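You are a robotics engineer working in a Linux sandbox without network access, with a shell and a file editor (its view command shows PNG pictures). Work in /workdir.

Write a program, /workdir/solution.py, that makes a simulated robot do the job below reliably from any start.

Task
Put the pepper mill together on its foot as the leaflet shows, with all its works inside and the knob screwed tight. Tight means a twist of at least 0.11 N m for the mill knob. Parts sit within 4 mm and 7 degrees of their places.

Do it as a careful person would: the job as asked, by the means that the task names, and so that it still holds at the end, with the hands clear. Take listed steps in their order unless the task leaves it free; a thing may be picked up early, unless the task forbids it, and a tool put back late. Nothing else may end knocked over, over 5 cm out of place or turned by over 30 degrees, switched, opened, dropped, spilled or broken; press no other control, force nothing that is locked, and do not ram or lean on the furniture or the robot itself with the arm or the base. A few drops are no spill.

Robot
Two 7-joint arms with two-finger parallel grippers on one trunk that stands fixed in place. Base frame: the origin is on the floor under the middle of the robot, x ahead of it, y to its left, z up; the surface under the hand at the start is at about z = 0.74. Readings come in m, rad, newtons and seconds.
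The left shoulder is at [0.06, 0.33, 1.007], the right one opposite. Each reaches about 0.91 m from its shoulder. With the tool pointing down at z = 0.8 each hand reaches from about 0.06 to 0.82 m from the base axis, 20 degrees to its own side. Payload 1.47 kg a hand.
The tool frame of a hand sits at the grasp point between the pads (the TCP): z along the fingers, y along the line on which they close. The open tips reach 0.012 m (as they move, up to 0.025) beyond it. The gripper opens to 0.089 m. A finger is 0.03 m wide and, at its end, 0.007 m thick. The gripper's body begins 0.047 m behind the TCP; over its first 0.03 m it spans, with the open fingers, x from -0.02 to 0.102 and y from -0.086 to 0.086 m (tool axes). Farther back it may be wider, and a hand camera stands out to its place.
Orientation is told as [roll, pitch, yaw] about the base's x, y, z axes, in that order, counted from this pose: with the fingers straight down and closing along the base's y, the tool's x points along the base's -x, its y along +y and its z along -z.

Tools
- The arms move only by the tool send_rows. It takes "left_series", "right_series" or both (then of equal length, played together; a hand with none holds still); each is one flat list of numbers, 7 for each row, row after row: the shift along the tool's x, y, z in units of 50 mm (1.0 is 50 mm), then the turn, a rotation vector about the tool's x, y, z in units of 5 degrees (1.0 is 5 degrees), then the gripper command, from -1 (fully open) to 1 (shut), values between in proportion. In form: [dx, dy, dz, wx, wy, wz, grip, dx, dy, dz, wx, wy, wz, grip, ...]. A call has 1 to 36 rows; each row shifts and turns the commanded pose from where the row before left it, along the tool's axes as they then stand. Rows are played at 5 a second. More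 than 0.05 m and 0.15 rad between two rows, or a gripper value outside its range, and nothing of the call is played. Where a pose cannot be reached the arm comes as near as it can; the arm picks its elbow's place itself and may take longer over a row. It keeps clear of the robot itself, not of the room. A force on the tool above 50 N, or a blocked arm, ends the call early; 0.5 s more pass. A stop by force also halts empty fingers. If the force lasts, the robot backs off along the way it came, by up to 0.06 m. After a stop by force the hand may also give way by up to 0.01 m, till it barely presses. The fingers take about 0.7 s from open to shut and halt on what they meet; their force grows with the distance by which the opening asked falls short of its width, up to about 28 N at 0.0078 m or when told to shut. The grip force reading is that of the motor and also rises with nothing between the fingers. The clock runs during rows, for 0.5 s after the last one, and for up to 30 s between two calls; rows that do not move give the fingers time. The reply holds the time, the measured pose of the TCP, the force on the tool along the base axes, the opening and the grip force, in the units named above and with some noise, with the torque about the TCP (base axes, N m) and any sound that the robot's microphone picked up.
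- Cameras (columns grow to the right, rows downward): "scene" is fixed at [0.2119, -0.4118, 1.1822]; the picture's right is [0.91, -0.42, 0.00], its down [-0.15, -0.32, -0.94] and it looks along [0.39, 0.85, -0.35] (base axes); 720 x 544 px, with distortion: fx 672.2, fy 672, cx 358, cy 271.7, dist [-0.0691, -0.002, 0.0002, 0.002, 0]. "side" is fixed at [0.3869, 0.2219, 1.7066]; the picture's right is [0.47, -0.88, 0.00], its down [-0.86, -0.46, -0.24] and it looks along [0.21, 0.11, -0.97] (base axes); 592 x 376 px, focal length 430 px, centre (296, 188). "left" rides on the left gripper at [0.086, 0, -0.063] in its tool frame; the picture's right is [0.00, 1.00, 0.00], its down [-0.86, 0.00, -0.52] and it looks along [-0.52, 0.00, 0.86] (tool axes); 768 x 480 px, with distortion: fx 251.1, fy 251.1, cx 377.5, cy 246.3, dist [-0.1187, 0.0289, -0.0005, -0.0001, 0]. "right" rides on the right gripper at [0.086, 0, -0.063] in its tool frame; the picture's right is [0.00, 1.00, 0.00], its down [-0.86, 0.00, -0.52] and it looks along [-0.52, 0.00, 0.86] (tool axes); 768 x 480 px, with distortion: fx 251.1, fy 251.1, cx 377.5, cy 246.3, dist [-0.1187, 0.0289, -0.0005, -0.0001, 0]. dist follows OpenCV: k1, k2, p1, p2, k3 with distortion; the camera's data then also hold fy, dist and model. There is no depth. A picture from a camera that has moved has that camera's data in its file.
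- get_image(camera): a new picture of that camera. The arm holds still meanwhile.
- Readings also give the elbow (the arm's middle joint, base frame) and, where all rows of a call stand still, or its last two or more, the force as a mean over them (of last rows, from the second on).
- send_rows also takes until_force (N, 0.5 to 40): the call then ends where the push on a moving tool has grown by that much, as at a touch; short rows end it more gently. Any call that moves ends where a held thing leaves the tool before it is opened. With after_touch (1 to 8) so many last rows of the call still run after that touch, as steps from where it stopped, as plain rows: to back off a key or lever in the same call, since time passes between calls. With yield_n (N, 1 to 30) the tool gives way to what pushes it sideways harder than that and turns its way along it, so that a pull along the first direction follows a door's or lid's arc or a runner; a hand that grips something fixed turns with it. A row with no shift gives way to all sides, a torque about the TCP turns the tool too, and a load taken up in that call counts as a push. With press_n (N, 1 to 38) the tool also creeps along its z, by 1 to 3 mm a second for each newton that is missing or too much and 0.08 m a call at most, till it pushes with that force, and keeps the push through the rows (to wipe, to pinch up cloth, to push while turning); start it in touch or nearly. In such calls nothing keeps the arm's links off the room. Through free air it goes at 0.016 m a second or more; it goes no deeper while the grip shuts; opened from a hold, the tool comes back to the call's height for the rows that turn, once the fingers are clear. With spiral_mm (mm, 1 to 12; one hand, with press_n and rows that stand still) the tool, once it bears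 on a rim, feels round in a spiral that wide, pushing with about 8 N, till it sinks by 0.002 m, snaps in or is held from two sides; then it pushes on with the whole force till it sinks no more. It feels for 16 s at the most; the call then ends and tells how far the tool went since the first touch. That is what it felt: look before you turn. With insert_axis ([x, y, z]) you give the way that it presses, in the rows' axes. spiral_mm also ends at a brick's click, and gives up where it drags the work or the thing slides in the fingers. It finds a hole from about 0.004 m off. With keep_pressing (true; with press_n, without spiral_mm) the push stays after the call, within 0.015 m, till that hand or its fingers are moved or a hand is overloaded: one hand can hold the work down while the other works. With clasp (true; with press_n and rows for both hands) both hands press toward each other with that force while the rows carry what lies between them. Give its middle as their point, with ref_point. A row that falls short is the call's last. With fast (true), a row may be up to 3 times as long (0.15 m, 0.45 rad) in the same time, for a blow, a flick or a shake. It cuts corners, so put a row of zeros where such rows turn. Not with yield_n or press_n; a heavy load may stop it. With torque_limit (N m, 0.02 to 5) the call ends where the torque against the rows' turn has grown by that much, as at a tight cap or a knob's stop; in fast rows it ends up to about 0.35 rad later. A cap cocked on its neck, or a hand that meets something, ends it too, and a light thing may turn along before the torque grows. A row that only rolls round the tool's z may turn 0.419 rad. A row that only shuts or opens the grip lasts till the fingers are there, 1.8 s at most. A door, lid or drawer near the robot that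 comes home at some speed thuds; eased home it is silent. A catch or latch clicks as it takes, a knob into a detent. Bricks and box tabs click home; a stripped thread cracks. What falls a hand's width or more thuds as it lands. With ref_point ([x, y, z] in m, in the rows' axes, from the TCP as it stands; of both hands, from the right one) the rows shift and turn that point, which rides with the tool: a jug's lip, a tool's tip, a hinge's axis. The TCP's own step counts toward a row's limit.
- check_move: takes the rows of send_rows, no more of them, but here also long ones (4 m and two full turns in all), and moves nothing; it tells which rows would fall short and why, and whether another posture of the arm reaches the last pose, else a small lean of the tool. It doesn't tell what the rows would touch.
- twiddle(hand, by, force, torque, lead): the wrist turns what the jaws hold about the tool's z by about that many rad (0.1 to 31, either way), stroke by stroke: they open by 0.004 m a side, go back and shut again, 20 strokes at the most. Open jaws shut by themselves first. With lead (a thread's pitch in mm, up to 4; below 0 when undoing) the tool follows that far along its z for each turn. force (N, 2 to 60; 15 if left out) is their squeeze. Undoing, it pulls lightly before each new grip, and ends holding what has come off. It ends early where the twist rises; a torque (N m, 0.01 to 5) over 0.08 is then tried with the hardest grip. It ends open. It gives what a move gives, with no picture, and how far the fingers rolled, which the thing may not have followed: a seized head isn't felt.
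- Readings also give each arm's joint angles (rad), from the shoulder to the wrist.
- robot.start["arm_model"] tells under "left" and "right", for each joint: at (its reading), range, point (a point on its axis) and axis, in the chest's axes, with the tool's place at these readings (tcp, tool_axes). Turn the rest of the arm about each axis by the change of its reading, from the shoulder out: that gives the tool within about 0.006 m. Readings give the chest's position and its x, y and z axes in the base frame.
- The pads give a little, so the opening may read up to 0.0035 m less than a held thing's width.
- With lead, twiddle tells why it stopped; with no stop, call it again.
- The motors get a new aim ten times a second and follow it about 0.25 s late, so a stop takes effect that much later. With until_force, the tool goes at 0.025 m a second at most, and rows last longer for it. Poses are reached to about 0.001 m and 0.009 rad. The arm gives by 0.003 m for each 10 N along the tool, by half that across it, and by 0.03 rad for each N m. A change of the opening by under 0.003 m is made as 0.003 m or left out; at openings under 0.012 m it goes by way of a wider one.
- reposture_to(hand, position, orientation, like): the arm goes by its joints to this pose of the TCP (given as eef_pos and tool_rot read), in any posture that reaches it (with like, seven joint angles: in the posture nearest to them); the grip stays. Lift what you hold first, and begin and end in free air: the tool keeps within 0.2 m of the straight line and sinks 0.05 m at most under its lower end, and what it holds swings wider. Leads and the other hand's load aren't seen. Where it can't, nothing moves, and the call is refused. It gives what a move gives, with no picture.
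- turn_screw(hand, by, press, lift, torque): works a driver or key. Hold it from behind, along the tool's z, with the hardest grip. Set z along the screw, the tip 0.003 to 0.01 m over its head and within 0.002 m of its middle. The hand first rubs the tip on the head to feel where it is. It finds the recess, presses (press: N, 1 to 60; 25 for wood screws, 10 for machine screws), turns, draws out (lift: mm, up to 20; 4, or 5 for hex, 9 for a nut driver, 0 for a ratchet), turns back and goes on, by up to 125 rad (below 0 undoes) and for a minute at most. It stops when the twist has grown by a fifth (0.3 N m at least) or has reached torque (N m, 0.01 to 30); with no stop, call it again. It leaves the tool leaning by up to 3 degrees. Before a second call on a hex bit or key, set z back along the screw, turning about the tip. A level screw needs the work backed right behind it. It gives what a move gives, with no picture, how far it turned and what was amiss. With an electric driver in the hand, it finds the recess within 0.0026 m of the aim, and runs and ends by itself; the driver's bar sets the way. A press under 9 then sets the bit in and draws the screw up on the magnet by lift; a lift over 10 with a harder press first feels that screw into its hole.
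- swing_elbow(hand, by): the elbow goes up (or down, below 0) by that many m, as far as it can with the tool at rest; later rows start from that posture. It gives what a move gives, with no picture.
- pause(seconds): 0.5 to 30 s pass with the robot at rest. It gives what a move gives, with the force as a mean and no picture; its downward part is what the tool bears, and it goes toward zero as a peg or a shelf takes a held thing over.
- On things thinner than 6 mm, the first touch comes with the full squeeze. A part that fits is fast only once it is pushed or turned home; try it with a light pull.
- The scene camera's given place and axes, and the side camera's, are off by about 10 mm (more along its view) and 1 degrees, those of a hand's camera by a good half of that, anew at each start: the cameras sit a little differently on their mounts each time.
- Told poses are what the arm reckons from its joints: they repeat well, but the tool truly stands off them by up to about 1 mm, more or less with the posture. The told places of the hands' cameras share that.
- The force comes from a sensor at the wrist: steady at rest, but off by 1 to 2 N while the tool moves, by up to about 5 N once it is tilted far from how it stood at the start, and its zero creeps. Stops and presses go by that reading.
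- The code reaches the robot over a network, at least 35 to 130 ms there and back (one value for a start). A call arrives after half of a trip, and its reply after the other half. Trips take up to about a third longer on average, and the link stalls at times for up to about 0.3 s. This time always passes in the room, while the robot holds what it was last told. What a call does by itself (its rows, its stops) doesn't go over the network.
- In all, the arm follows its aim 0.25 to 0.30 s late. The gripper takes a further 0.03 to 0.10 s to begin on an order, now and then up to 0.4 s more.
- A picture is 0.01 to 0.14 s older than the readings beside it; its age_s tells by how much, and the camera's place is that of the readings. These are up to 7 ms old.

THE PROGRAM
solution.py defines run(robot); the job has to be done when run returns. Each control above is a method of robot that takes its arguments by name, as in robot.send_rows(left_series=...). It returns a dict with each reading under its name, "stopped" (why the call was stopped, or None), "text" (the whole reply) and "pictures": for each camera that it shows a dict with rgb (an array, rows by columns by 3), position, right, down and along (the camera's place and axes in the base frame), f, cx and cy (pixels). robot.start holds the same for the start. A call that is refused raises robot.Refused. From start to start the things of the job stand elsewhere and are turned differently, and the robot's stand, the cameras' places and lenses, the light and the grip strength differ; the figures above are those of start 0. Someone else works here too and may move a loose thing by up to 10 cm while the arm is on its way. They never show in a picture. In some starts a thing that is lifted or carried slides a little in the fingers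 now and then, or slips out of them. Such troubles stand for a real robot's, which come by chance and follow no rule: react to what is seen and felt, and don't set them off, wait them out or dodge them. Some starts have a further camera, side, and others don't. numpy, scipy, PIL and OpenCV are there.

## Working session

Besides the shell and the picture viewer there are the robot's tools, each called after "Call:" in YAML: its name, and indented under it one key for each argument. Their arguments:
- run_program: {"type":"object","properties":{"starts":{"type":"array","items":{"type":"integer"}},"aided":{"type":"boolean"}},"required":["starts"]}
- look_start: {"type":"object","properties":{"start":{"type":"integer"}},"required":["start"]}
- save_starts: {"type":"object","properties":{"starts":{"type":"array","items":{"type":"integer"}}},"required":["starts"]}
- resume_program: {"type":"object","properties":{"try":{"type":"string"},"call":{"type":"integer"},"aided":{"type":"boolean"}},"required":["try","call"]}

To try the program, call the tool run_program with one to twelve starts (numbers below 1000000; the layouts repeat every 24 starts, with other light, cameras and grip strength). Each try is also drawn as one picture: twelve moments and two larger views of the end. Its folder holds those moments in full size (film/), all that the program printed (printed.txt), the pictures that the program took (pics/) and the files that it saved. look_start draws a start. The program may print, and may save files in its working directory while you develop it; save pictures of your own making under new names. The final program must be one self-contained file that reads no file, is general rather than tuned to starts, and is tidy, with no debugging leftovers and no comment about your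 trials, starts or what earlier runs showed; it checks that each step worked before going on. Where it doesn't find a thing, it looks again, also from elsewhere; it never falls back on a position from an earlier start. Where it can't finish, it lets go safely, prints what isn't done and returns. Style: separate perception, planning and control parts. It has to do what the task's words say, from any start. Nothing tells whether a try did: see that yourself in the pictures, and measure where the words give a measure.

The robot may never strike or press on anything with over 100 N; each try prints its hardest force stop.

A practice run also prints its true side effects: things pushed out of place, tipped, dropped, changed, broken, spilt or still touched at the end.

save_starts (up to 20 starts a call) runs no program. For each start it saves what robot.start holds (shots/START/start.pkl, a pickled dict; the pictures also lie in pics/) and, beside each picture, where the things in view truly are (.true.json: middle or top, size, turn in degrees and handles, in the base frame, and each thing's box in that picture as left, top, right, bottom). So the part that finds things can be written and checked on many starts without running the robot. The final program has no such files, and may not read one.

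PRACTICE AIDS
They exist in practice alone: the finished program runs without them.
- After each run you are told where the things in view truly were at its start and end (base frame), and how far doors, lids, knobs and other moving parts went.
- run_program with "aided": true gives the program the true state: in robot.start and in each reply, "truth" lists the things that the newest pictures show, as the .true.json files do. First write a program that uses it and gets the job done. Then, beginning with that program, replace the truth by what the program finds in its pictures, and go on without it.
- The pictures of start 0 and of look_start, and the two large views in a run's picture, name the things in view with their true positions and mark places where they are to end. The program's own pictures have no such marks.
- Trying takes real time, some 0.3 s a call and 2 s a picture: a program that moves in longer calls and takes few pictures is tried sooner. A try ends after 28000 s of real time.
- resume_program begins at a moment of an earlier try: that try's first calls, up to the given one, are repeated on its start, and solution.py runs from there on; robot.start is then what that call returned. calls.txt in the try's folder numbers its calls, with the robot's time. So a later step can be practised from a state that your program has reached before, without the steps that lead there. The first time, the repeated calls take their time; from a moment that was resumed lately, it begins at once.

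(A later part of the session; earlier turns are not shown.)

```bash
cd /workdir; cat dev/src/30_control.py dev/src/40_job.py; cat dev/rec.py
```

```text
# ======================================================================================
# Control
# ======================================================================================

class Arm:
    """One arm with its gripper and its camera.

    Its places are counted as its camera counts them, so that it meets what it has seen. Rows go on
    from the pose last commanded, the aim, which the measured pose follows to within a millimetre.
    """

    def __init__(self, robot, side):
        self.robot, self.side = robot, side
        self.pose, self.offset = np.zeros(5), np.zeros(3)
        self.read(robot.start, trust=1)
        self.command = 1 - 2 * min(self.gap, WIDEST_GAP) / WIDEST_GAP

    def read(self, reply, trust=0.0):
        """Takes in a reply's readings, and draws the aim towards the measured pose by the given share."""
        def reading(name):
            return np.array(reply[f'{self.side}_{name}'], float)

        self.joints, self.gap = reading('joint angles'), float(reading('finger_gap'))
        self.force = reading('mean force' if f'{self.side}_mean force' in reply else 'contact_force')
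        self.torque = reading('wrist_torque')
        self.axes = Rotation.from_euler('xyz', reading('tool_rot')).as_matrix() @ TOOL_DOWN
        yaw = np.arctan2(-self.axes[0, 1], self.axes[1, 1])
        lean = np.arctan2(self.axes[:, 2] @ heading(yaw), -self.axes[2, 2])
        self.pose = np.r_[reading('eef_pos') + self.offset, lean, self.pose[4] + wrapped(yaw - self.pose[4])]
        if trust == 1:
            self.aim, self.aim_axes = self.pose.copy(), self.axes
        else:
            self.aim = self.aim + trust * (self.pose - self.aim)
            self.aim_axes = turn(trust * Rotation.from_matrix(self.axes @ self.aim_axes.T).as_rotvec()) @ self.aim_axes

    def play(self, poses, **options):
        """One call with a row for each pose; returns why it stopped early, if it did."""
        poses = np.vstack([self.aim, poses, poses[-1], poses[-1]])
        axes = np.concatenate([self.aim_axes[None], tool_axes(poses[1:])])
        steps = np.einsum('nji,nj->ni', axes[:-1], np.diff(poses[:, :3], axis=0))
        turns = Rotation.from_matrix(axes[:-1].transpose(0, 2, 1) @ axes[1:]).as_rotvec()
        rows = np.c_[steps / 0.05, turns / (5 * DEG), np.full(len(steps), self.command)]
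        reply = self.robot.send_rows(**{f'{self.side}_series': rows.ravel().tolist()}, **options)
        stop = reply['stopped'] or ('out of reach' if 'out of reach' in reply['text'] else None)
        self.pose[4] = (poses[0, 4] + poses[-1, 4]) / 2
        self.aim, self.aim_axes = poses[-1], axes[-1]
        self.read(reply, trust=1 if stop or 'press_n' in options else 0.25)
        if stop and np.ptp(poses[:, [0, 1, 3, 4]], axis=0).max() < 2 * MM:
            self.aim, self.aim_axes = np.r_[poses[-1, :2], self.pose[2], poses[-1, 3:]], axes[-1]
        return stop

    def follow(self, poses, **options):
        for first in range(0, len(poses), 34):
            stop = self.play(poses[first:first + 34], **options)
            if stop:
                return stop
        return None

    def travel(self, poses):
        """Follows poses through free air."""
        stop = self.follow(poses)
        if stop:
            raise Trouble(f'the {self.side} hand did not get where it should: {stop}')

    def move(self, *waypoints, step=0.02):
        self.travel(dense([self.aim, *waypoints], step)[1:])

    def feel(self, goal, force, step):
        """Goes straight towards a pose until it meets something; tells whether it did."""
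        stop = self.follow(dense([self.aim, goal], step)[1:], until_force=force)
        if stop and 'as much as was asked' not in stop:
            raise Trouble(f'the {self.side} hand was stopped: {stop}')
        return bool(stop)

    def press(self, poses):
        """Follows poses while pressing lightly downwards."""
        stop = self.play(poses, press_n=2.5, insert_axis=(-UP @ self.aim_axes).tolist())
        if stop:
            raise Trouble(f'the {self.side} hand was stopped: {stop}')

    def stir(self):
        """Rubs what the hand holds in a small spiral on what it bears on, so that it drops in where it fits."""
        share = np.sqrt(np.arange(1, 32) / 31)
        spiral = np.vstack([share[:, None] * heading(5 * np.pi * share), [(-0.6, 0, 0), (-0.3, 0, 0), (0, 0, 0)]])
        self.press([shifted(self.aim, 3.2 * MM * point) for point in spiral])

    def open_to(self, gap):
        self.command = float(np.clip(1 - 2 * gap / WIDEST_GAP, -1, 1))
        self.read(self.robot.send_rows(**{f'{self.side}_series': [0.0] * 6 + [self.command]}))

    def holds(self, width):
        return self.command == 1 and 0.8 * width - MM < self.gap < width + 3 * MM

    def reposture(self, pose, joints):
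        """Goes to a pose in the posture nearest to the given joint angles."""
        orientation = Rotation.from_matrix(tool_axes(pose) @ TOOL_DOWN).as_euler('xyz')
        reply = self.robot.reposture_to(hand=self.side, position=(pose[:3] - self.offset).tolist(),
                                        orientation=orientation.tolist(), like=list(joints))
        self.pose[4] = pose[4]
        self.read(reply, trust=1)
        if reply['stopped']:
            raise Trouble(f'the {self.side} arm did not change its posture: {reply["stopped"]}')

    def twiddle(self, angle, torque):
        """Screws on what is between the jaws, stroke by stroke; returns why it stopped early, if it did."""
        reply = self.robot.twiddle(hand=self.side, by=angle, lead=THREAD_PITCH / MM, force=15, torque=torque)
        self.pose[4] += reply[f'{self.side}_joint angles'][6] - self.joints[6]
        self.read(reply, trust=1)
        self.command = 1 - 2 * self.gap / WIDEST_GAP
        return reply['stopped']

    def look(self, setting):
        picture = self.robot.get_image(camera=self.side)['pictures'][self.side]
        change = np.r_[picture['position'] - self.axes @ CAMERA_PLACE - self.pose[:3], 0, 0]
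        self.offset, self.pose, self.aim = self.offset + change[:3], self.pose + change, self.aim + change
        return View(picture, setting, self.pose[:3].copy(), self.axes, self.gap)


# ======================================================================================
# The job
# ======================================================================================

HAND_HOME = np.array([0.45, 0.45, 1.06, 0, -30 * DEG]), (-0.3, -0.25, 0, 2.05, 0, 1.35, 2.3)
HELPER_HOME = np.array([0.36, -0.56, 1.05, 0, -75 * DEG]), (-0.65, -0.35, 0, 2.15, 0, 1.35, -2.5)
SEATED = 3.5 * MM
SURVEY = np.array([(0.64, 0.48, 1, 0, -30), (0.62, 0.42, 1, 25, -90), (0.63, 0.05, 1, 0, -70),
                   (0.62, 0.05, 1, -20, -160), (0.63, 0.28, 1, -20, -180), (0.61, 0.50, 1, -20, -200),
                   (0.62, 0.18, 1, 15, -270)]) * [1, 1, 1, DEG, DEG]


class Job:
    def __init__(self, robot):
        self.hand, self.helper = Arm(robot, 'left'), Arm(robot, 'right')
        self.kinematics, self.helper_kinematics = (Kinematics(robot.start, side) for side in ('left', 'right'))
        self.scene, self.room = Scene(), None
        self.part, self.load = None, None  # what the hand holds, and its body in the tool's frame

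    def look(self):
        return self.hand.look(self.scene.setting)

    def plan(self, goals, work=(), gap=None, without=()):
        return Planner(self.kinematics, self.room).plan(
            self.hand.aim, self.hand.joints, goals, self.scene.others(*work, *without),
            [self.scene.bodies[part] for part in work], gap or self.hand.gap, self.load)

    def rise(self):
        """Lifts the hand over everything on the bench."""
        start = self.hand.aim
        if start[2] < SURVEY[0, 2] - 0.01:
            self.hand.travel(self.kinematics.within_reach(dense([start, np.r_[start[:2], SURVEY[0, 2], start[3:]]])[1:]))

    def survey(self):
        self.rise()
        views = []
        for pose in SURVEY:
            self.hand.travel(self.kinematics.within_reach(dense([self.hand.aim, pose], step=0.025)[1:]))
            views.append(self.look())
        missing = self.scene.find_all(views, self.part)
        self.room = Room(self.scene.setting.bench, *bench_relief(views, self.scene.others()))
        if missing:
            raise Trouble('not found: ' + ', '.join(part.name for part in missing))

    def grasp_plan(self, part, leans, without=()):
        goals = grasp_goals(self.kinematics, part, self.scene.bodies[part], leans)
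        return self.plan(goals, [part], part.grip_width + JAW_ROOM, without)

    def take(self, part, plan):
        hand, (over, grasp) = self.hand, plan.goal.poses
        hand.open_to(part.grip_width + JAW_ROOM)
        hand.travel(plan.route)
        views = [self.look()]
        grasp = grasp_pose(part, self.scene.locate(part, views, slides(5 * MM)), *grasp[3:])
        hand.move(np.r_[grasp[:2], over[2:]])
        if hand.feel(shifted(grasp, up=0.01), force=8, step=5 * MM):
            raise Trouble(f'the hand met something on its way down to the {part.name}')
        views.append(self.look())
        body = self.scene.locate(part, views, slides(3 * MM, *np.eye(3)))
        if hand.feel(grasp_pose(part, body, *grasp[3:]), force=8, step=3 * MM):
            hand.move(shifted(hand.aim, up=1.5 * MM))
        hand.open_to(0)
        if not hand.holds(part.grip_width):
            hand.open_to(part.grip_width + JAW_ROOM)
            raise Trouble(f'what was between the fingers was not as wide as the {part.name}')
        view = self.look()
        body = body.moved(np.r_[hand.axes[:, 1] * ((hand.pose[:3] - body.middle) @ hand.axes[:, 1]), 0, 0, 0])
        body, _ = align([view], body, slides(2 * MM, hand.axes[:, 1]))
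        del self.scene.bodies[part]
        self.part, self.load = part, body.in_tool(view.tcp, view.tool)
        hand.move(shifted(hand.aim, up=0.03), step=0.01)

    def let_go(self):
        self.hand.open_to(self.hand.gap + JAW_ROOM)
        self.part, self.load = None, None

    def set_down(self, spots):
        hand, part = self.hand, self.part
        plan = self.plan(setting_down_goals(self.kinematics, self.load, spots))
        if not plan:
            raise Trouble(f'there is no place to put the {part.name} down')
        hand.travel(plan.route)
        _, down, away = plan.goal.poses
        hand.feel(shifted(down, up=8 * MM), force=3, step=5 * MM) or hand.feel(shifted(down, up=-4 * MM), force=3, step=MM)
        self.scene.bodies[part] = standing(self.scene.figure(part), plan.goal.detail, self.scene.setting)
        self.let_go()
        hand.move(away)

    def site_mill(self):
        planners = (Planner(kinematics, self.room) for kinematics in (self.kinematics, self.helper_kinematics))
        loose = {part: self.scene.bodies[part] for part in PARTS[1:] if part in self.scene.bodies}
        sites = mill_site(*planners, self.hand.aim, self.hand.joints, self.scene.bodies[FOOT], loose)
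        if len(sites) and not np.allclose(sites[0], self.scene.foot_base):
            self.fetch(FOOT)
            self.set_down(sites)

    def fetch(self, part):
        """Takes a part the way it is needed, first setting it or its neighbours elsewhere if that is not possible."""
        for _ in range(4):
            plan = self.grasp_plan(part, part.leans)
            if plan:
                return self.take(part, plan)
            self.make_way(part)
        raise Trouble(f'the hand cannot get at the {part.name}')

    def make_way(self, part):
        bodies = self.scene.bodies
        near = sorted((other for other in bodies if other not in (part, FOOT)),
                      key=lambda other: np.linalg.norm(bodies[other].middle - bodies[part].middle))[:4]
        blockers = (other for other in near if self.grasp_plan(part, ANY_LEAN, without=[other]))
        for mover in itertools.chain([part] * (part is not FOOT), blockers, near):
            plan = self.grasp_plan(mover, ANY_LEAN)
            if plan:
                spots = resting_places(Planner(self.kinematics, self.room), mover, self.scene.others(mover), bodies[part])
                self.take(mover, plan)
                return self.set_down(spots)
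        raise Trouble(f'the hand cannot get at the {part.name}')

    def bring_over_shaft(self, goals):
        plan = self.plan(goals(self.kinematics, self.part, self.load, self.scene.foot_base), [FOOT])
        if not plan:
            raise Trouble(f'the {self.part.name} cannot be brought over the shaft')
        self.hand.travel(plan.route)
        view = self.look()
        self.scene.forget_height(FOOT)
        self.scene.locate(FOOT, [view], slides(5 * MM) + slides(3 * MM, UP), [self.load.carried(view.tcp, view.tool)])
        return plan.goal.poses[0][4]

    def underside(self):
        return self.load.carried(self.hand.pose[:3], self.hand.axes).base[2] - self.scene.foot_base[2]

    def sink(self, goal):
        """Lowers the held part until it bears on something, slowly wherever it may."""
        hand, top = self.hand, max([35 * MM] + [part.seat + part.shape.height for part in self.scene.fitted])
        for height, step in ((SHAFT_TOP - 14 * MM, 0.6 * MM), (top + 5 * MM, 3 * MM), (goal, 0.6 * MM)):
            way = self.underside() - max(height, goal)
            if way > MM and hand.feel(shifted(hand.aim, up=-way), force=2.5 if step < MM else 5, step=step):
                return

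    def lower_to_seat(self, yaw):
        hand, part = self.hand, self.part
        hand.move(upright_pose(self.load, self.scene.foot_base + (SHAFT_TOP + 0.02) * UP, yaw))
        height = SHAFT_TOP + 4 * MM
        for offset in PROBES:
            hand.move(upright_pose(self.load, self.scene.foot_base + offset + height * UP, yaw), step=5 * MM)
            for _ in range(4):
                self.sink(part.seat - 6 * MM)
                height = self.underside()
                if height > part.seat + SEATED:
                    hand.stir()
                if not part.seat + SEATED < self.underside() < height - 2 * MM:
                    break
            view = self.look()
            self.scene.locate(FOOT, [view], slides(4 * MM), [self.load.carried(view.tcp, view.tool)])
            if self.underside() < part.seat + SEATED:
                return
            height = self.underside() + 3 * MM
            hand.move(shifted(hand.aim, up=3 * MM))
        raise Trouble(f'the {part.name} does not go down to its seat')

    def start_knob(self, yaw):
        """Sets the knob on the shaft and gives it a first turn, until the mill's weight hangs on it."""
        hand = self.hand
        hand.move(upright_pose(self.load, self.scene.foot_base + (SHAFT_TOP + 0.02) * UP, yaw))
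        for offset in PROBES:
            hand.move(upright_pose(self.load, self.scene.foot_base + offset + (SHAFT_TOP + 4 * MM) * UP, yaw))
            unloaded = hand.force[2]
            hand.feel(shifted(hand.aim, up=-0.01), force=3, step=MM)
            base = self.load.carried(hand.aim[:3], hand.aim_axes).base
            turning = [upright_pose(self.load, base, angle) for angle in np.linspace(yaw, yaw - FIRST_TURN, 40)]
            for poses in (turning[1:18], turning[18:]):
                hand.press([np.r_[pose[:2], hand.aim[2], pose[3:]] for pose in poses])
            hand.move(shifted(hand.aim, up=3 * MM), step=MM)
            if hand.force[2] < unloaded - 1.5:
                return hand.move(shifted(hand.aim, up=-2.5 * MM), step=MM)
            hand.move(shifted(hand.aim, up=3 * MM))
        raise Trouble('the knob does not take the thread')

    def fit(self, part):
        if self.part is not part:
            self.fetch(part)
        if part is KNOB:
            self.start_knob(self.bring_over_shaft(knob_goals))
        else:
            self.lower_to_seat(self.bring_over_shaft(threading_goals))
        self.let_go()
        self.hand.move(withdrawn(self.hand.aim))
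        self.scene.add_to_mill(part)
        self.scene.locate(FOOT, [self.look()], slides(4 * MM))

    def hold_foot(self):
        """Takes the foot with the other hand, and returns that hand's way in."""
        helper, goals = self.helper, holding_goals(self.helper_kinematics, self.scene.foot_base)
        plan = Planner(self.helper_kinematics, self.room).plan(helper.aim, helper.joints, goals, [],
                                                               [self.scene.bodies[FOOT]], WIDEST_GAP)
        if not plan:
            raise Trouble('the right hand cannot reach the foot')
        helper.travel(plan.route)
        for pose in plan.goal.poses[1:]:
            if helper.feel(pose, force=6, step=5 * MM):
                raise Trouble('the right hand met something on its way to the foot')
        helper.open_to(0)
        return plan.goal.poses

    def tighten_knob(self):
        hand = self.hand
        plan = self.plan(tightening_goals(self.kinematics, self.scene.foot_base), [FOOT])
        if not plan:
            raise Trouble('the hand cannot get at the knob')
        hand.travel(plan.route)
        way_in = self.hold_foot()
        planned = self.scene.foot_base
        self.scene.locate(FOOT, [self.look()], slides(5 * MM) + slides(3 * MM, UP))
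        over, grasp = (shifted(pose, self.scene.foot_base - planned) for pose in plan.goal.poses)
        hand.move(over)
        hand.feel(grasp, force=6, step=5 * MM)
        for _ in range(4):
            stop = hand.twiddle(31, AIMED_TWIST)
            if stop:
                break
        hand.open_to(KNOB.grip_width + JAW_ROOM)
        hand.move(withdrawn(hand.aim))
        self.helper.open_to(WIDEST_GAP)
        self.helper.move(*way_in[::-1], step=0.01)
        self.look()

    def work(self):
        self.survey()
        if not self.scene.fitted and not self.part:
            self.site_mill()
        for part in PARTS[1 + len(self.scene.fitted):]:
            self.fit(part)
        self.tighten_knob()


def run(robot):
    job = Job(robot)
    job.helper.reposture(*HELPER_HOME)
    job.hand.reposture(*HAND_HOME)
    for _ in range(3):
        try:
            return job.work()
        except Trouble as trouble:
            print(trouble)
            if job.part and not job.hand.holds(job.part.grip_width):
                job.let_go()
            if KNOB in job.scene.fitted:
                return


# ---- development recorder (not part of the final program) ----
import pickle as _pickle, time as _time, traceback as _tb
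_out = None
np.set_printoptions(precision=1, suppress=True, linewidth=170)
def note(*a):
    global _out
    if _out is None: _out = open('out.txt', 'w')
    print(f'[{REC.n}]', *[round(float(x), 2) if isinstance(x, (float, np.floating)) else x for x in a], file=_out, flush=True)
class _Recorder:
    def __init__(s, robot):
        s._robot = robot; s.start = robot.start; s.Refused = robot.Refused; s._f = open('calls.pkl', 'wb'); s.n = 0
        s._dump('start', {}, robot.start)
    def _dump(s, name, kw, r):
        if isinstance(r, dict):
            r = dict(r)
            if r.get('pictures'): r['pictures'] = {c: {k: v for k, v in p.items() if k != 'rgb'} for c, p in r['pictures'].items()}
        _pickle.dump((name, kw, r), s._f); s._f.flush()
    def __getattr__(s, name):
        fn = getattr(s._robot, name)
        def call(**kw):
            s.n += 1
            try: r = fn(**kw)
            except s.Refused as e:
                s._dump(name, kw, 'REFUSED ' + str(e)); raise
            s._dump(name, kw, r); s.last = r
            return r
        return call
def _P(p): return np.r_[p[:3] * 1e3, p[3:] / DEG]
def _spy(owner, name, before=None, after=None):
    old = owner[name] if isinstance(owner, dict) else getattr(owner, name)
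    def new(*a, **k):
        state = before(*a, **k) if before else None
        r = old(*a, **k)
        if after: after(r, state, *a, **k)
        return r
    owner.__setitem__(name, new) if isinstance(owner, dict) else setattr(owner, name, new)
_last = {}
_spy(globals(), 'align', after=lambda r, st, *a, **k: _last.update(like=r[1]))
_spy(Scene, 'locate', lambda s, part, *a, **k: s.bodies[part].middle,
     lambda r, old, s, part, *a, **k: note('  locate', part.name, r.middle[:2] * 1e3, 'by', (r.middle - old) * 1e3, 'like', _last['like']))
_spy(Planner, 'plan', after=lambda r, st, s, *a, **k: note('  plan', r and (round(float(r.cost), 1), _P(r.goal.poses[0]), len(r.route))))
_spy(Arm, 'feel', after=lambda r, st, s, goal, *a, **k: r and k.get('force', 9) > 2.5 and note('  felt', s.side, _P(s.pose), 'short', (s.pose[2] - goal[2]) * 1e3, 'F', s.force))
_spy(Arm, 'twiddle', after=lambda r, st, s, *a: note('  twiddle', _P(s.pose), r, s.torque * 100, [l for l in REC.last['text'].split(chr(10)) if not l.startswith(('left', 'right', 'chest'))]))
_spy(Job, 'take', lambda s, part, *a: note('take', part.name), lambda r, st, s, *a: note('  load', s.load.middle * 1e3, 'gap', s.hand.gap * 1e3))
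_spy(Job, 'sink', after=lambda r, st, s, *a: note('  sunk to seat +', (s.underside() - s.part.seat) * 1e3, 'at', s.load.carried(s.hand.pose[:3], s.hand.axes).base[:2] * 1e3))
_spy(Arm, 'press', after=lambda r, st, s, *a: note('  pressed', _P(s.pose), s.force))
def _truth(v, st, job):
    T = {t['name'].replace('mill ', ''): t for t in REC.last.get('truth') or []}
    if job.part and job.part.name in T:
        t = T[job.part.name]; b = job.load.carried(v.tcp, v.tool)
        note('  held truth-belief (tool)', (np.array(t['centre']) + job.hand.offset - b.middle) @ v.tool * 1e3, 'tilt', t.get('tilt'), 'gap', job.hand.gap * 1e3)
_spy(Job, 'look', after=_truth)
_spy(Trouble, '__init__', lambda s, *a: note('TROUBLE', *a))
_run = run
def run(robot):
    global REC
    REC = _Recorder(robot); t = _time.process_time()
    try: _run(REC)
    except Exception:
        note(_tb.format_exc()); print('CRASH', _tb.format_exc()[-300:])
    note('cpu', _time.process_time() - t, 'calls', REC.n)
```

```bash
cd /workdir; cat dev/ld.py dev/sum.sh dev/ed.py dev/mkresume.py dev/getviews.py; ls runs; ls /tmp/views_* 2>/dev/null
```

```text
import sys,pickle,json,glob,os,re,time
import numpy as np, cv2
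sys.path.insert(0,'/workdir/dev')
from u import tile
np.set_printoptions(precision=2,suppress=True,linewidth=170)
def load_src(files=None):
    g=sys.modules['__main__'].__dict__
    for f in sorted(glob.glob('/workdir/dev/src/*.py')):
        if files is None or os.path.basename(f)[:2] in files: exec(compile(open(f).read(),f,'exec'),g)
def calls(run,rgb=True):
    files={c:iter(sorted(glob.glob(f'/workdir/runs/{run}/pics/*_{c}.png'),key=lambda n:int(os.path.basename(n).split('_')[0]))) for c in('left','right','scene','side')}
    out=[]; f=open(f'/workdir/runs/{run}/calls.pkl','rb')
    while True:
        try: n,kw,r=pickle.load(f)
        except EOFError: break
        if rgb and isinstance(r,dict):
            for c,p in (r.get('pictures') or {}).items(): p['rgb']=cv2.imread(next(files[c]))[:,:,::-1].copy()
        out.append((n,kw,r))
    return out
def shots(run):
    """(call number, picture, last readings) of each left picture"""
    C=calls(run); out=[]; last=C[0][2]
    for i,(n,kw,r) in enumerate(C):
        if isinstance(r,dict) and 'left_eef_pos' in r: last=r
        if n=='get_image' and kw['camera']=='left': out.append((i,r['pictures']['left'],last))
    return out
NAMES=['mill foot','ring burr','mill spring','shaft guide','maple band','mill barrel','mill collar','drive disc','mill head','brass spacer','mill knob']
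def truth(s):
    T={}
    for f in glob.glob(f'/workdir/shots/{s%24}/pics/*.true.json'):
        for t in json.load(open(f))['things']:
            if t['name'] in NAMES: T[t['name']]=np.array(t['centre'][:2]+[0.74])
    return T
def overlay(view,bodies,centre,half=0.04,size=300,gain=1.4,draw=True):
    outline=sys.modules['__main__'].outline
    uv=view.project(centre); r=half*view.lens[0,0]/np.dot(centre-view.eye,view.axes[:,2])
    s=size/(2*r)
    M=np.array([[s,0,size/2-s*uv[0]],[0,s,size/2-s*uv[1]]])
    im=cv2.warpAffine(view.rgb[:,:,::-1].copy(),M,(size,size),flags=cv2.INTER_CUBIC)
    im=np.clip(255*(im/255.*gain)**0.8,0,255).astype(np.uint8)
    if draw:
      for b in bodies:
        p,px,n=outline(view,b)
        for q in px@M[:,:2].T+M[:,2]: cv2.circle(im,(int(round(q[0]*16)),int(round(q[1]*16))),14,(255,255,0),-1,cv2.LINE_AA,4)
    return im
SURV=[0,3,4,5,6,7,8,9,10,11,12,13]
def mkview(pic,read,setting):
    m=sys.modules['__main__']
    R=m.Rotation.from_euler('xyz',read['left_tool_rot']).as_matrix()@m.TOOL_DOWN
    return m.View(pic,setting,np.array(read['left_eef_pos']),R,read['left_finger_gap'])
def cached(run):
    """views of a run with the present source: list of View with .n .where .part .load .scene .truth"""
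    m=sys.modules['__main__']; (mount,bench,tint),W=pickle.load(open(f'/tmp/views_{run}.pkl','rb')); PD={p.name:p for p in m.PARTS}
    st=m.Setting(); st.mount,st.bench,st.tint=mount,bench,tint; out=[]
    for n,w in W.items():
        v=m.View(w['pic'],st,w['tcp'],w['tool'],w['gap']); v.n,v.where,v.run=n,w['where'],run; v.part=PD.get(w['part']); v.load=w['load'] and m.Body(v.part.shape,*w['load'])
        sc=v.scene=m.Scene(); sc.setting=st; sc.fitted=[PD[k] for k in w['fitted']]; sc.bodies={PD[k]:m.Body(sc.figure(PD[k]).shape,*b) for k,b in w['bodies'].items()}
        v.truth={PD[k]:t[0]+w['offset']+[0,0,0.0005*(k=='foot')] for k,t in w['truth'].items() if k in PD}; v.tilt={PD[k]:t[1] for k,t in w['truth'].items() if k in PD}; out.append(v)
    return out
RUNS=['019_start3','019_start23']+[f'020_start{s}' for s in range(100,106)]
#!/bin/sh
# sum.sh RUN : short story of a try
grep -v "plan\|locate\|load \[\|felt" /workdir/runs/$1/out.txt | sed 's/held truth-belief (tool)/H/; s/sunk to seat/S/; s/ at \[.*//; s/pressed.*/P/; s/ gap.*//; s/twiddle.*\] \(None\|the twist\).*rolled\(.*\)/TW \1\2/; s/  */ /g' | cut -c1-200 | awk '{if ($2=="take") printf "\n%s ", $1; $1=""; printf "%s", $0}' | sed 's/ tilt 0//g'; echo
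def sub(f,a,b):
    p='/workdir/dev/src/'+f if not f.startswith('/') else f; s=open(p).read(); assert s.count(a)==1,(f,a,s.count(a)); open(p,'w').write(s.replace(a,b))
"""mkresume.py RUN CALL EXP.py : solution.py = present source + the job's state at that call + experiment(job, robot)"""
import sys; sys.path.insert(0,'/workdir/dev')
from replay import *
import base64,zlib
run_,n,exp=sys.argv[1],int(sys.argv[2]),sys.argv[3]
J,V,R=replay(run_,n); s=J.scene
st=dict(mount=s.setting.mount,bench=s.setting.bench,tint=s.setting.tint,fitted=[p.name for p in s.fitted],bodies={p.name:(b.middle,b.axis) for p,b in s.bodies.items()},
  part=J.part and J.part.name,load=J.load and (J.load.middle,J.load.axis),room=(J.room.top,(J.room.fixed==0).sum(2).astype(np.uint8)),
  arms=[(a.offset,a.pose[4],a.command) for a in (J.hand,J.helper)])
blob=base64.b64encode(zlib.compress(pickle.dumps(st))).decode()
src=''.join(open(f).read() for f in sorted(glob.glob('/workdir/dev/src/*.py')))
src+=f'''
def run(robot):
    import base64,zlib,pickle
    st=pickle.loads(zlib.decompress(base64.b64decode({blob!r}))); PD={{p.name:p for p in PARTS}}
    robot.start=dict(robot.start)
    job=Job(robot); s=job.scene; s.setting.mount,s.setting.bench,s.setting.tint=st['mount'],st['bench'],st['tint']
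    s.fitted=[PD[n] for n in st['fitted']]; s.bodies={{PD[n]:Body(s.figure(PD[n]).shape,*b) for n,b in st['bodies'].items()}}
    if st['part']: job.part=PD[st['part']]; job.load=Body(job.part.shape,*st['load'])
    job.room=Room(st['bench'],st['room'][0],st['room'][1]*CELL-1e-9)
    for a,(off,yaw,cmd) in zip((job.hand,job.helper),st['arms']): a.offset,a.pose[4],a.command=off,yaw,cmd; a.read(robot.start,trust=1)
    experiment(job,robot)
'''+open(exp).read()+open('/workdir/dev/rec.py').read()
open('/workdir/solution.py','w').write(src)
"""getviews.py RUN... : caches the views of runs (as plain data) in /tmp/views_RUN.pkl"""
import sys; sys.path.insert(0,'/workdir/dev')
from replay import *
import traceback
for run_ in sys.argv[1:]:
    W={}
    def hook(g,robot):
        ol=g['Arm'].look
        def look(s,*a):
            v=ol(s,*a); fr=[f.name for f in traceback.extract_stack()]; job=[f for f in __import__('inspect').stack() if f.function=='look'][-1].frame.f_locals['self']
            where=[f for f in fr if f not in('look','new','<module>','replay','run','work')][-1]
            W[robot.n]=dict(where=where,pic=robot.C[robot.n][2]['pictures']['left'],tcp=v.tcp,tool=v.tool,gap=v.gap,offset=s.offset.copy(),part=job.part and job.part.name,
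              load=job.load and (job.load.middle,job.load.axis),fitted=[p.name for p in job.scene.fitted],bodies={p.name:(b.middle,b.axis) for p,b in job.scene.bodies.items()},
              truth={t['name'].replace('mill ',''):(np.array(t['centre']),t.get('tilt')) for t in (v.truth or []) if 'centre' in t})
            return v
        g['Arm'].look=look
    J,V,R=replay(run_,hook=hook); s=J.scene.setting
    pickle.dump(((s.mount,s.bench,s.tint),W),open(f'/tmp/views_{run_}.pkl','wb')); print(run_,len(W))
003_start1
004_start1
005_start1
006_start1
007_start1
008_start1
009_start1
010_start1
011_start2
012_start2
013_start0
013_start10
013_start11
013_start12
013_start13
013_start3
013_start4
013_start5
013_start6
013_start7
013_start8
013_start9
014_start0
015_start0
016_start0
017_start0
018_start0
019_start23
019_start3
020_start100
020_start101
020_start102
020_start103
020_start104
020_start105
/tmp/views_019_start23.pkl
/tmp/views_019_start3.pkl
/tmp/views_020_start100.pkl
/tmp/views_020_start101.pkl
/tmp/views_020_start102.pkl
/tmp/views_020_start103.pkl
/tmp/views_020_start104.pkl
/tmp/views_020_start105.pkl
```

```bash
cd /workdir; d=$(ls -d runs/020* | head -1); echo $d; ls $d; tail -45 $d/out.txt | cut -c1-420
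```

```text
runs/020_start100
calls.pkl
calls.txt
film
film.png
out.txt
pics
printed.txt
solution.py
[269]   held truth-belief (tool) [ 1.8 -0.2  0.7] tilt 24 gap 56.4
[271]   held truth-belief (tool) [0.7 0.8 0.9] tilt 1 gap 56.4
[273]   held truth-belief (tool) [ 1.3 -0.9  1.4] tilt 21 gap 56.4
[275]   held truth-belief (tool) [ 0.9 -1.2  0.4] tilt 21 gap 56.4
[277]   held truth-belief (tool) [-0.1 -0.8  0.2] tilt 21 gap 56.4
[279]   held truth-belief (tool) [-0.9 -0.3  1.2] tilt 14 gap 56.4
[279]   plan (0.2, array([ 525.9,  193.5,  968.4,   -0.1, -251.2]), 5)
[281]   held truth-belief (tool) [-0.2 -1.   0.8] tilt 1 gap 56.4
[281]   locate foot [525.9 195.7] by [ 0.3  1.4 -2.7] like 0.55
[284]   sunk to seat + 44.73 at [525.8 195.7]
[285]   pressed [ 526.7  194.9  900.4   -0.1 -251.2] [ 0.3 -0.6 -0. ]
[286]   sunk to seat + 3.33 at [526.7 195.1]
[287]   held truth-belief (tool) [ 0.2 -0.7  0.7] tilt 0 gap 56.4
[287]   locate foot [526.7 195.9] by [0.8 0.2 0. ] like 0.47
[290]   locate foot [526.3 196.5] by [-0.4  0.7  0. ] like 0.49
[290]   plan (0.8, array([ 727.8,   69.6,  822.1,   38. , -336.1]), 26)
[290] take brass spacer
[293]   locate brass spacer [732.4  71.4] by [1.3 0.3 0. ] like 0.65
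[296]   locate brass spacer [731.5  71. ] by [-0.9 -0.3  1. ] like 0.53
[300]   load [14.1  0.5 24. ] gap 20.0
[300]   plan (0.6, array([ 523.2,  177.7,  969. ,   38. , -281. ]), 22)
[302]   held truth-belief (tool) [-0.5 -0.9  0.6] tilt 0 gap 20.0
[302]   locate foot [526.5 194.2] by [ 0.2 -2.3  0.4] like 0.56
[305]   sunk to seat + 0.12 at [526.5 194.1]
[306]   held truth-belief (tool) [-0.1 -1.   0.4] tilt 0 gap 20.0
[306]   locate foot [526.6 194.6] by [0.1 0.3 0. ] like 0.46
[309]   locate foot [526.7 195.7] by [0.1 1.1 0. ] like 0.51
[309]   plan (0.3, array([ 724.7,  348.8,  829.6,    0. , -243.4]), 26)
[309] take knob
[312]   locate knob [722.7 345.1] by [-2.  -3.7  0. ] like 0.44
[315]   locate knob [723.3 344. ] by [ 0.6 -1.   2.8] like 0.45
[319]   load [ 0.4 -1.4 19.2] gap 21.9
[319]   plan (0.7, array([528.2, 196. , 969.5,   0. , -61.1]), 42)
[322]   held truth-belief (tool) [-2.2  1.7  2.6] tilt 0 gap 21.9
[322]   locate foot [526.7 193.8] by [-0.  -1.9  0.5] like 0.62
[325]   felt left [528.6 193.8 947.2  -0.  -61. ] short 8.46 F [0.3 0.3 0.5]
[326]   pressed [ 526.2  192.2  946.3   -0.4 -182.9] [ 1.1 -0.2  2.5]
[327]   pressed [ 527.   195.6  946.2   -0.3 -341.4] [-0.8  0.2  2.8]
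[332]   locate foot [522.4 194.7] by [-4.3  1.   0. ] like 0.56
[332]   plan (0.1, array([ 522.4,  194.7, 1003.6,    0. , -271.3]), 13)
[333]   plan (1.6, array([515.3, 102. , 809.7, -68. , -94.4]), 45)
[339]   locate foot [523.  194.6] by [ 0.6 -0.1  0.7] like 0.44
[342]   twiddle [ 523.3  194.9  941.9   -0.2 -351.3] None [0. 1. 1.] ['t: 815.9', 'fingers rolled: 17.104', 'strokes: 6']
[343]   twiddle [ 523.8  194.9  939.1   -0.2 -198.6] the twist at the wrist rose to the torque asked for [0. 6. 0.] ['t: 893.1', 'fingers rolled: 16.808', 'strokes: 8', 'stopped: the twist at the wrist rose to the torque asked for']
[348] cpu 27.3 calls 348
```

```bash
cd /workdir; grep -h TROUBLE runs/02*/out.txt runs/019*/out.txt; cat runs/020_start100/printed.txt
```

```text
[63] TROUBLE what was between the fingers was not as wide as the spring
[264] TROUBLE the head does not go down to its seat
[101] TROUBLE the maple band is not where it was
[216] TROUBLE the left hand did not get where it should: stopped in row 7 (left hand): the held thing left the tool; the commanded pose is now the measured one
[108] TROUBLE the left hand did not get where it should: stopped in row 17 (left hand): the held thing left the tool; the commanded pose is now the measured one
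[153] TROUBLE the collar is not where it was
[42] TROUBLE the left hand did not get where it should: stopped in row 8 (left hand): the held thing left the tool; the commanded pose is now the measured one
[262] TROUBLE the head does not go down to its seat
[272] TROUBLE the left hand did not get where it should: stopped in row 7 (left hand): the held thing left the tool; the commanded pose is now the measured one
what was between the fingers was not as wide as the spring
the head does not go down to its seat
```

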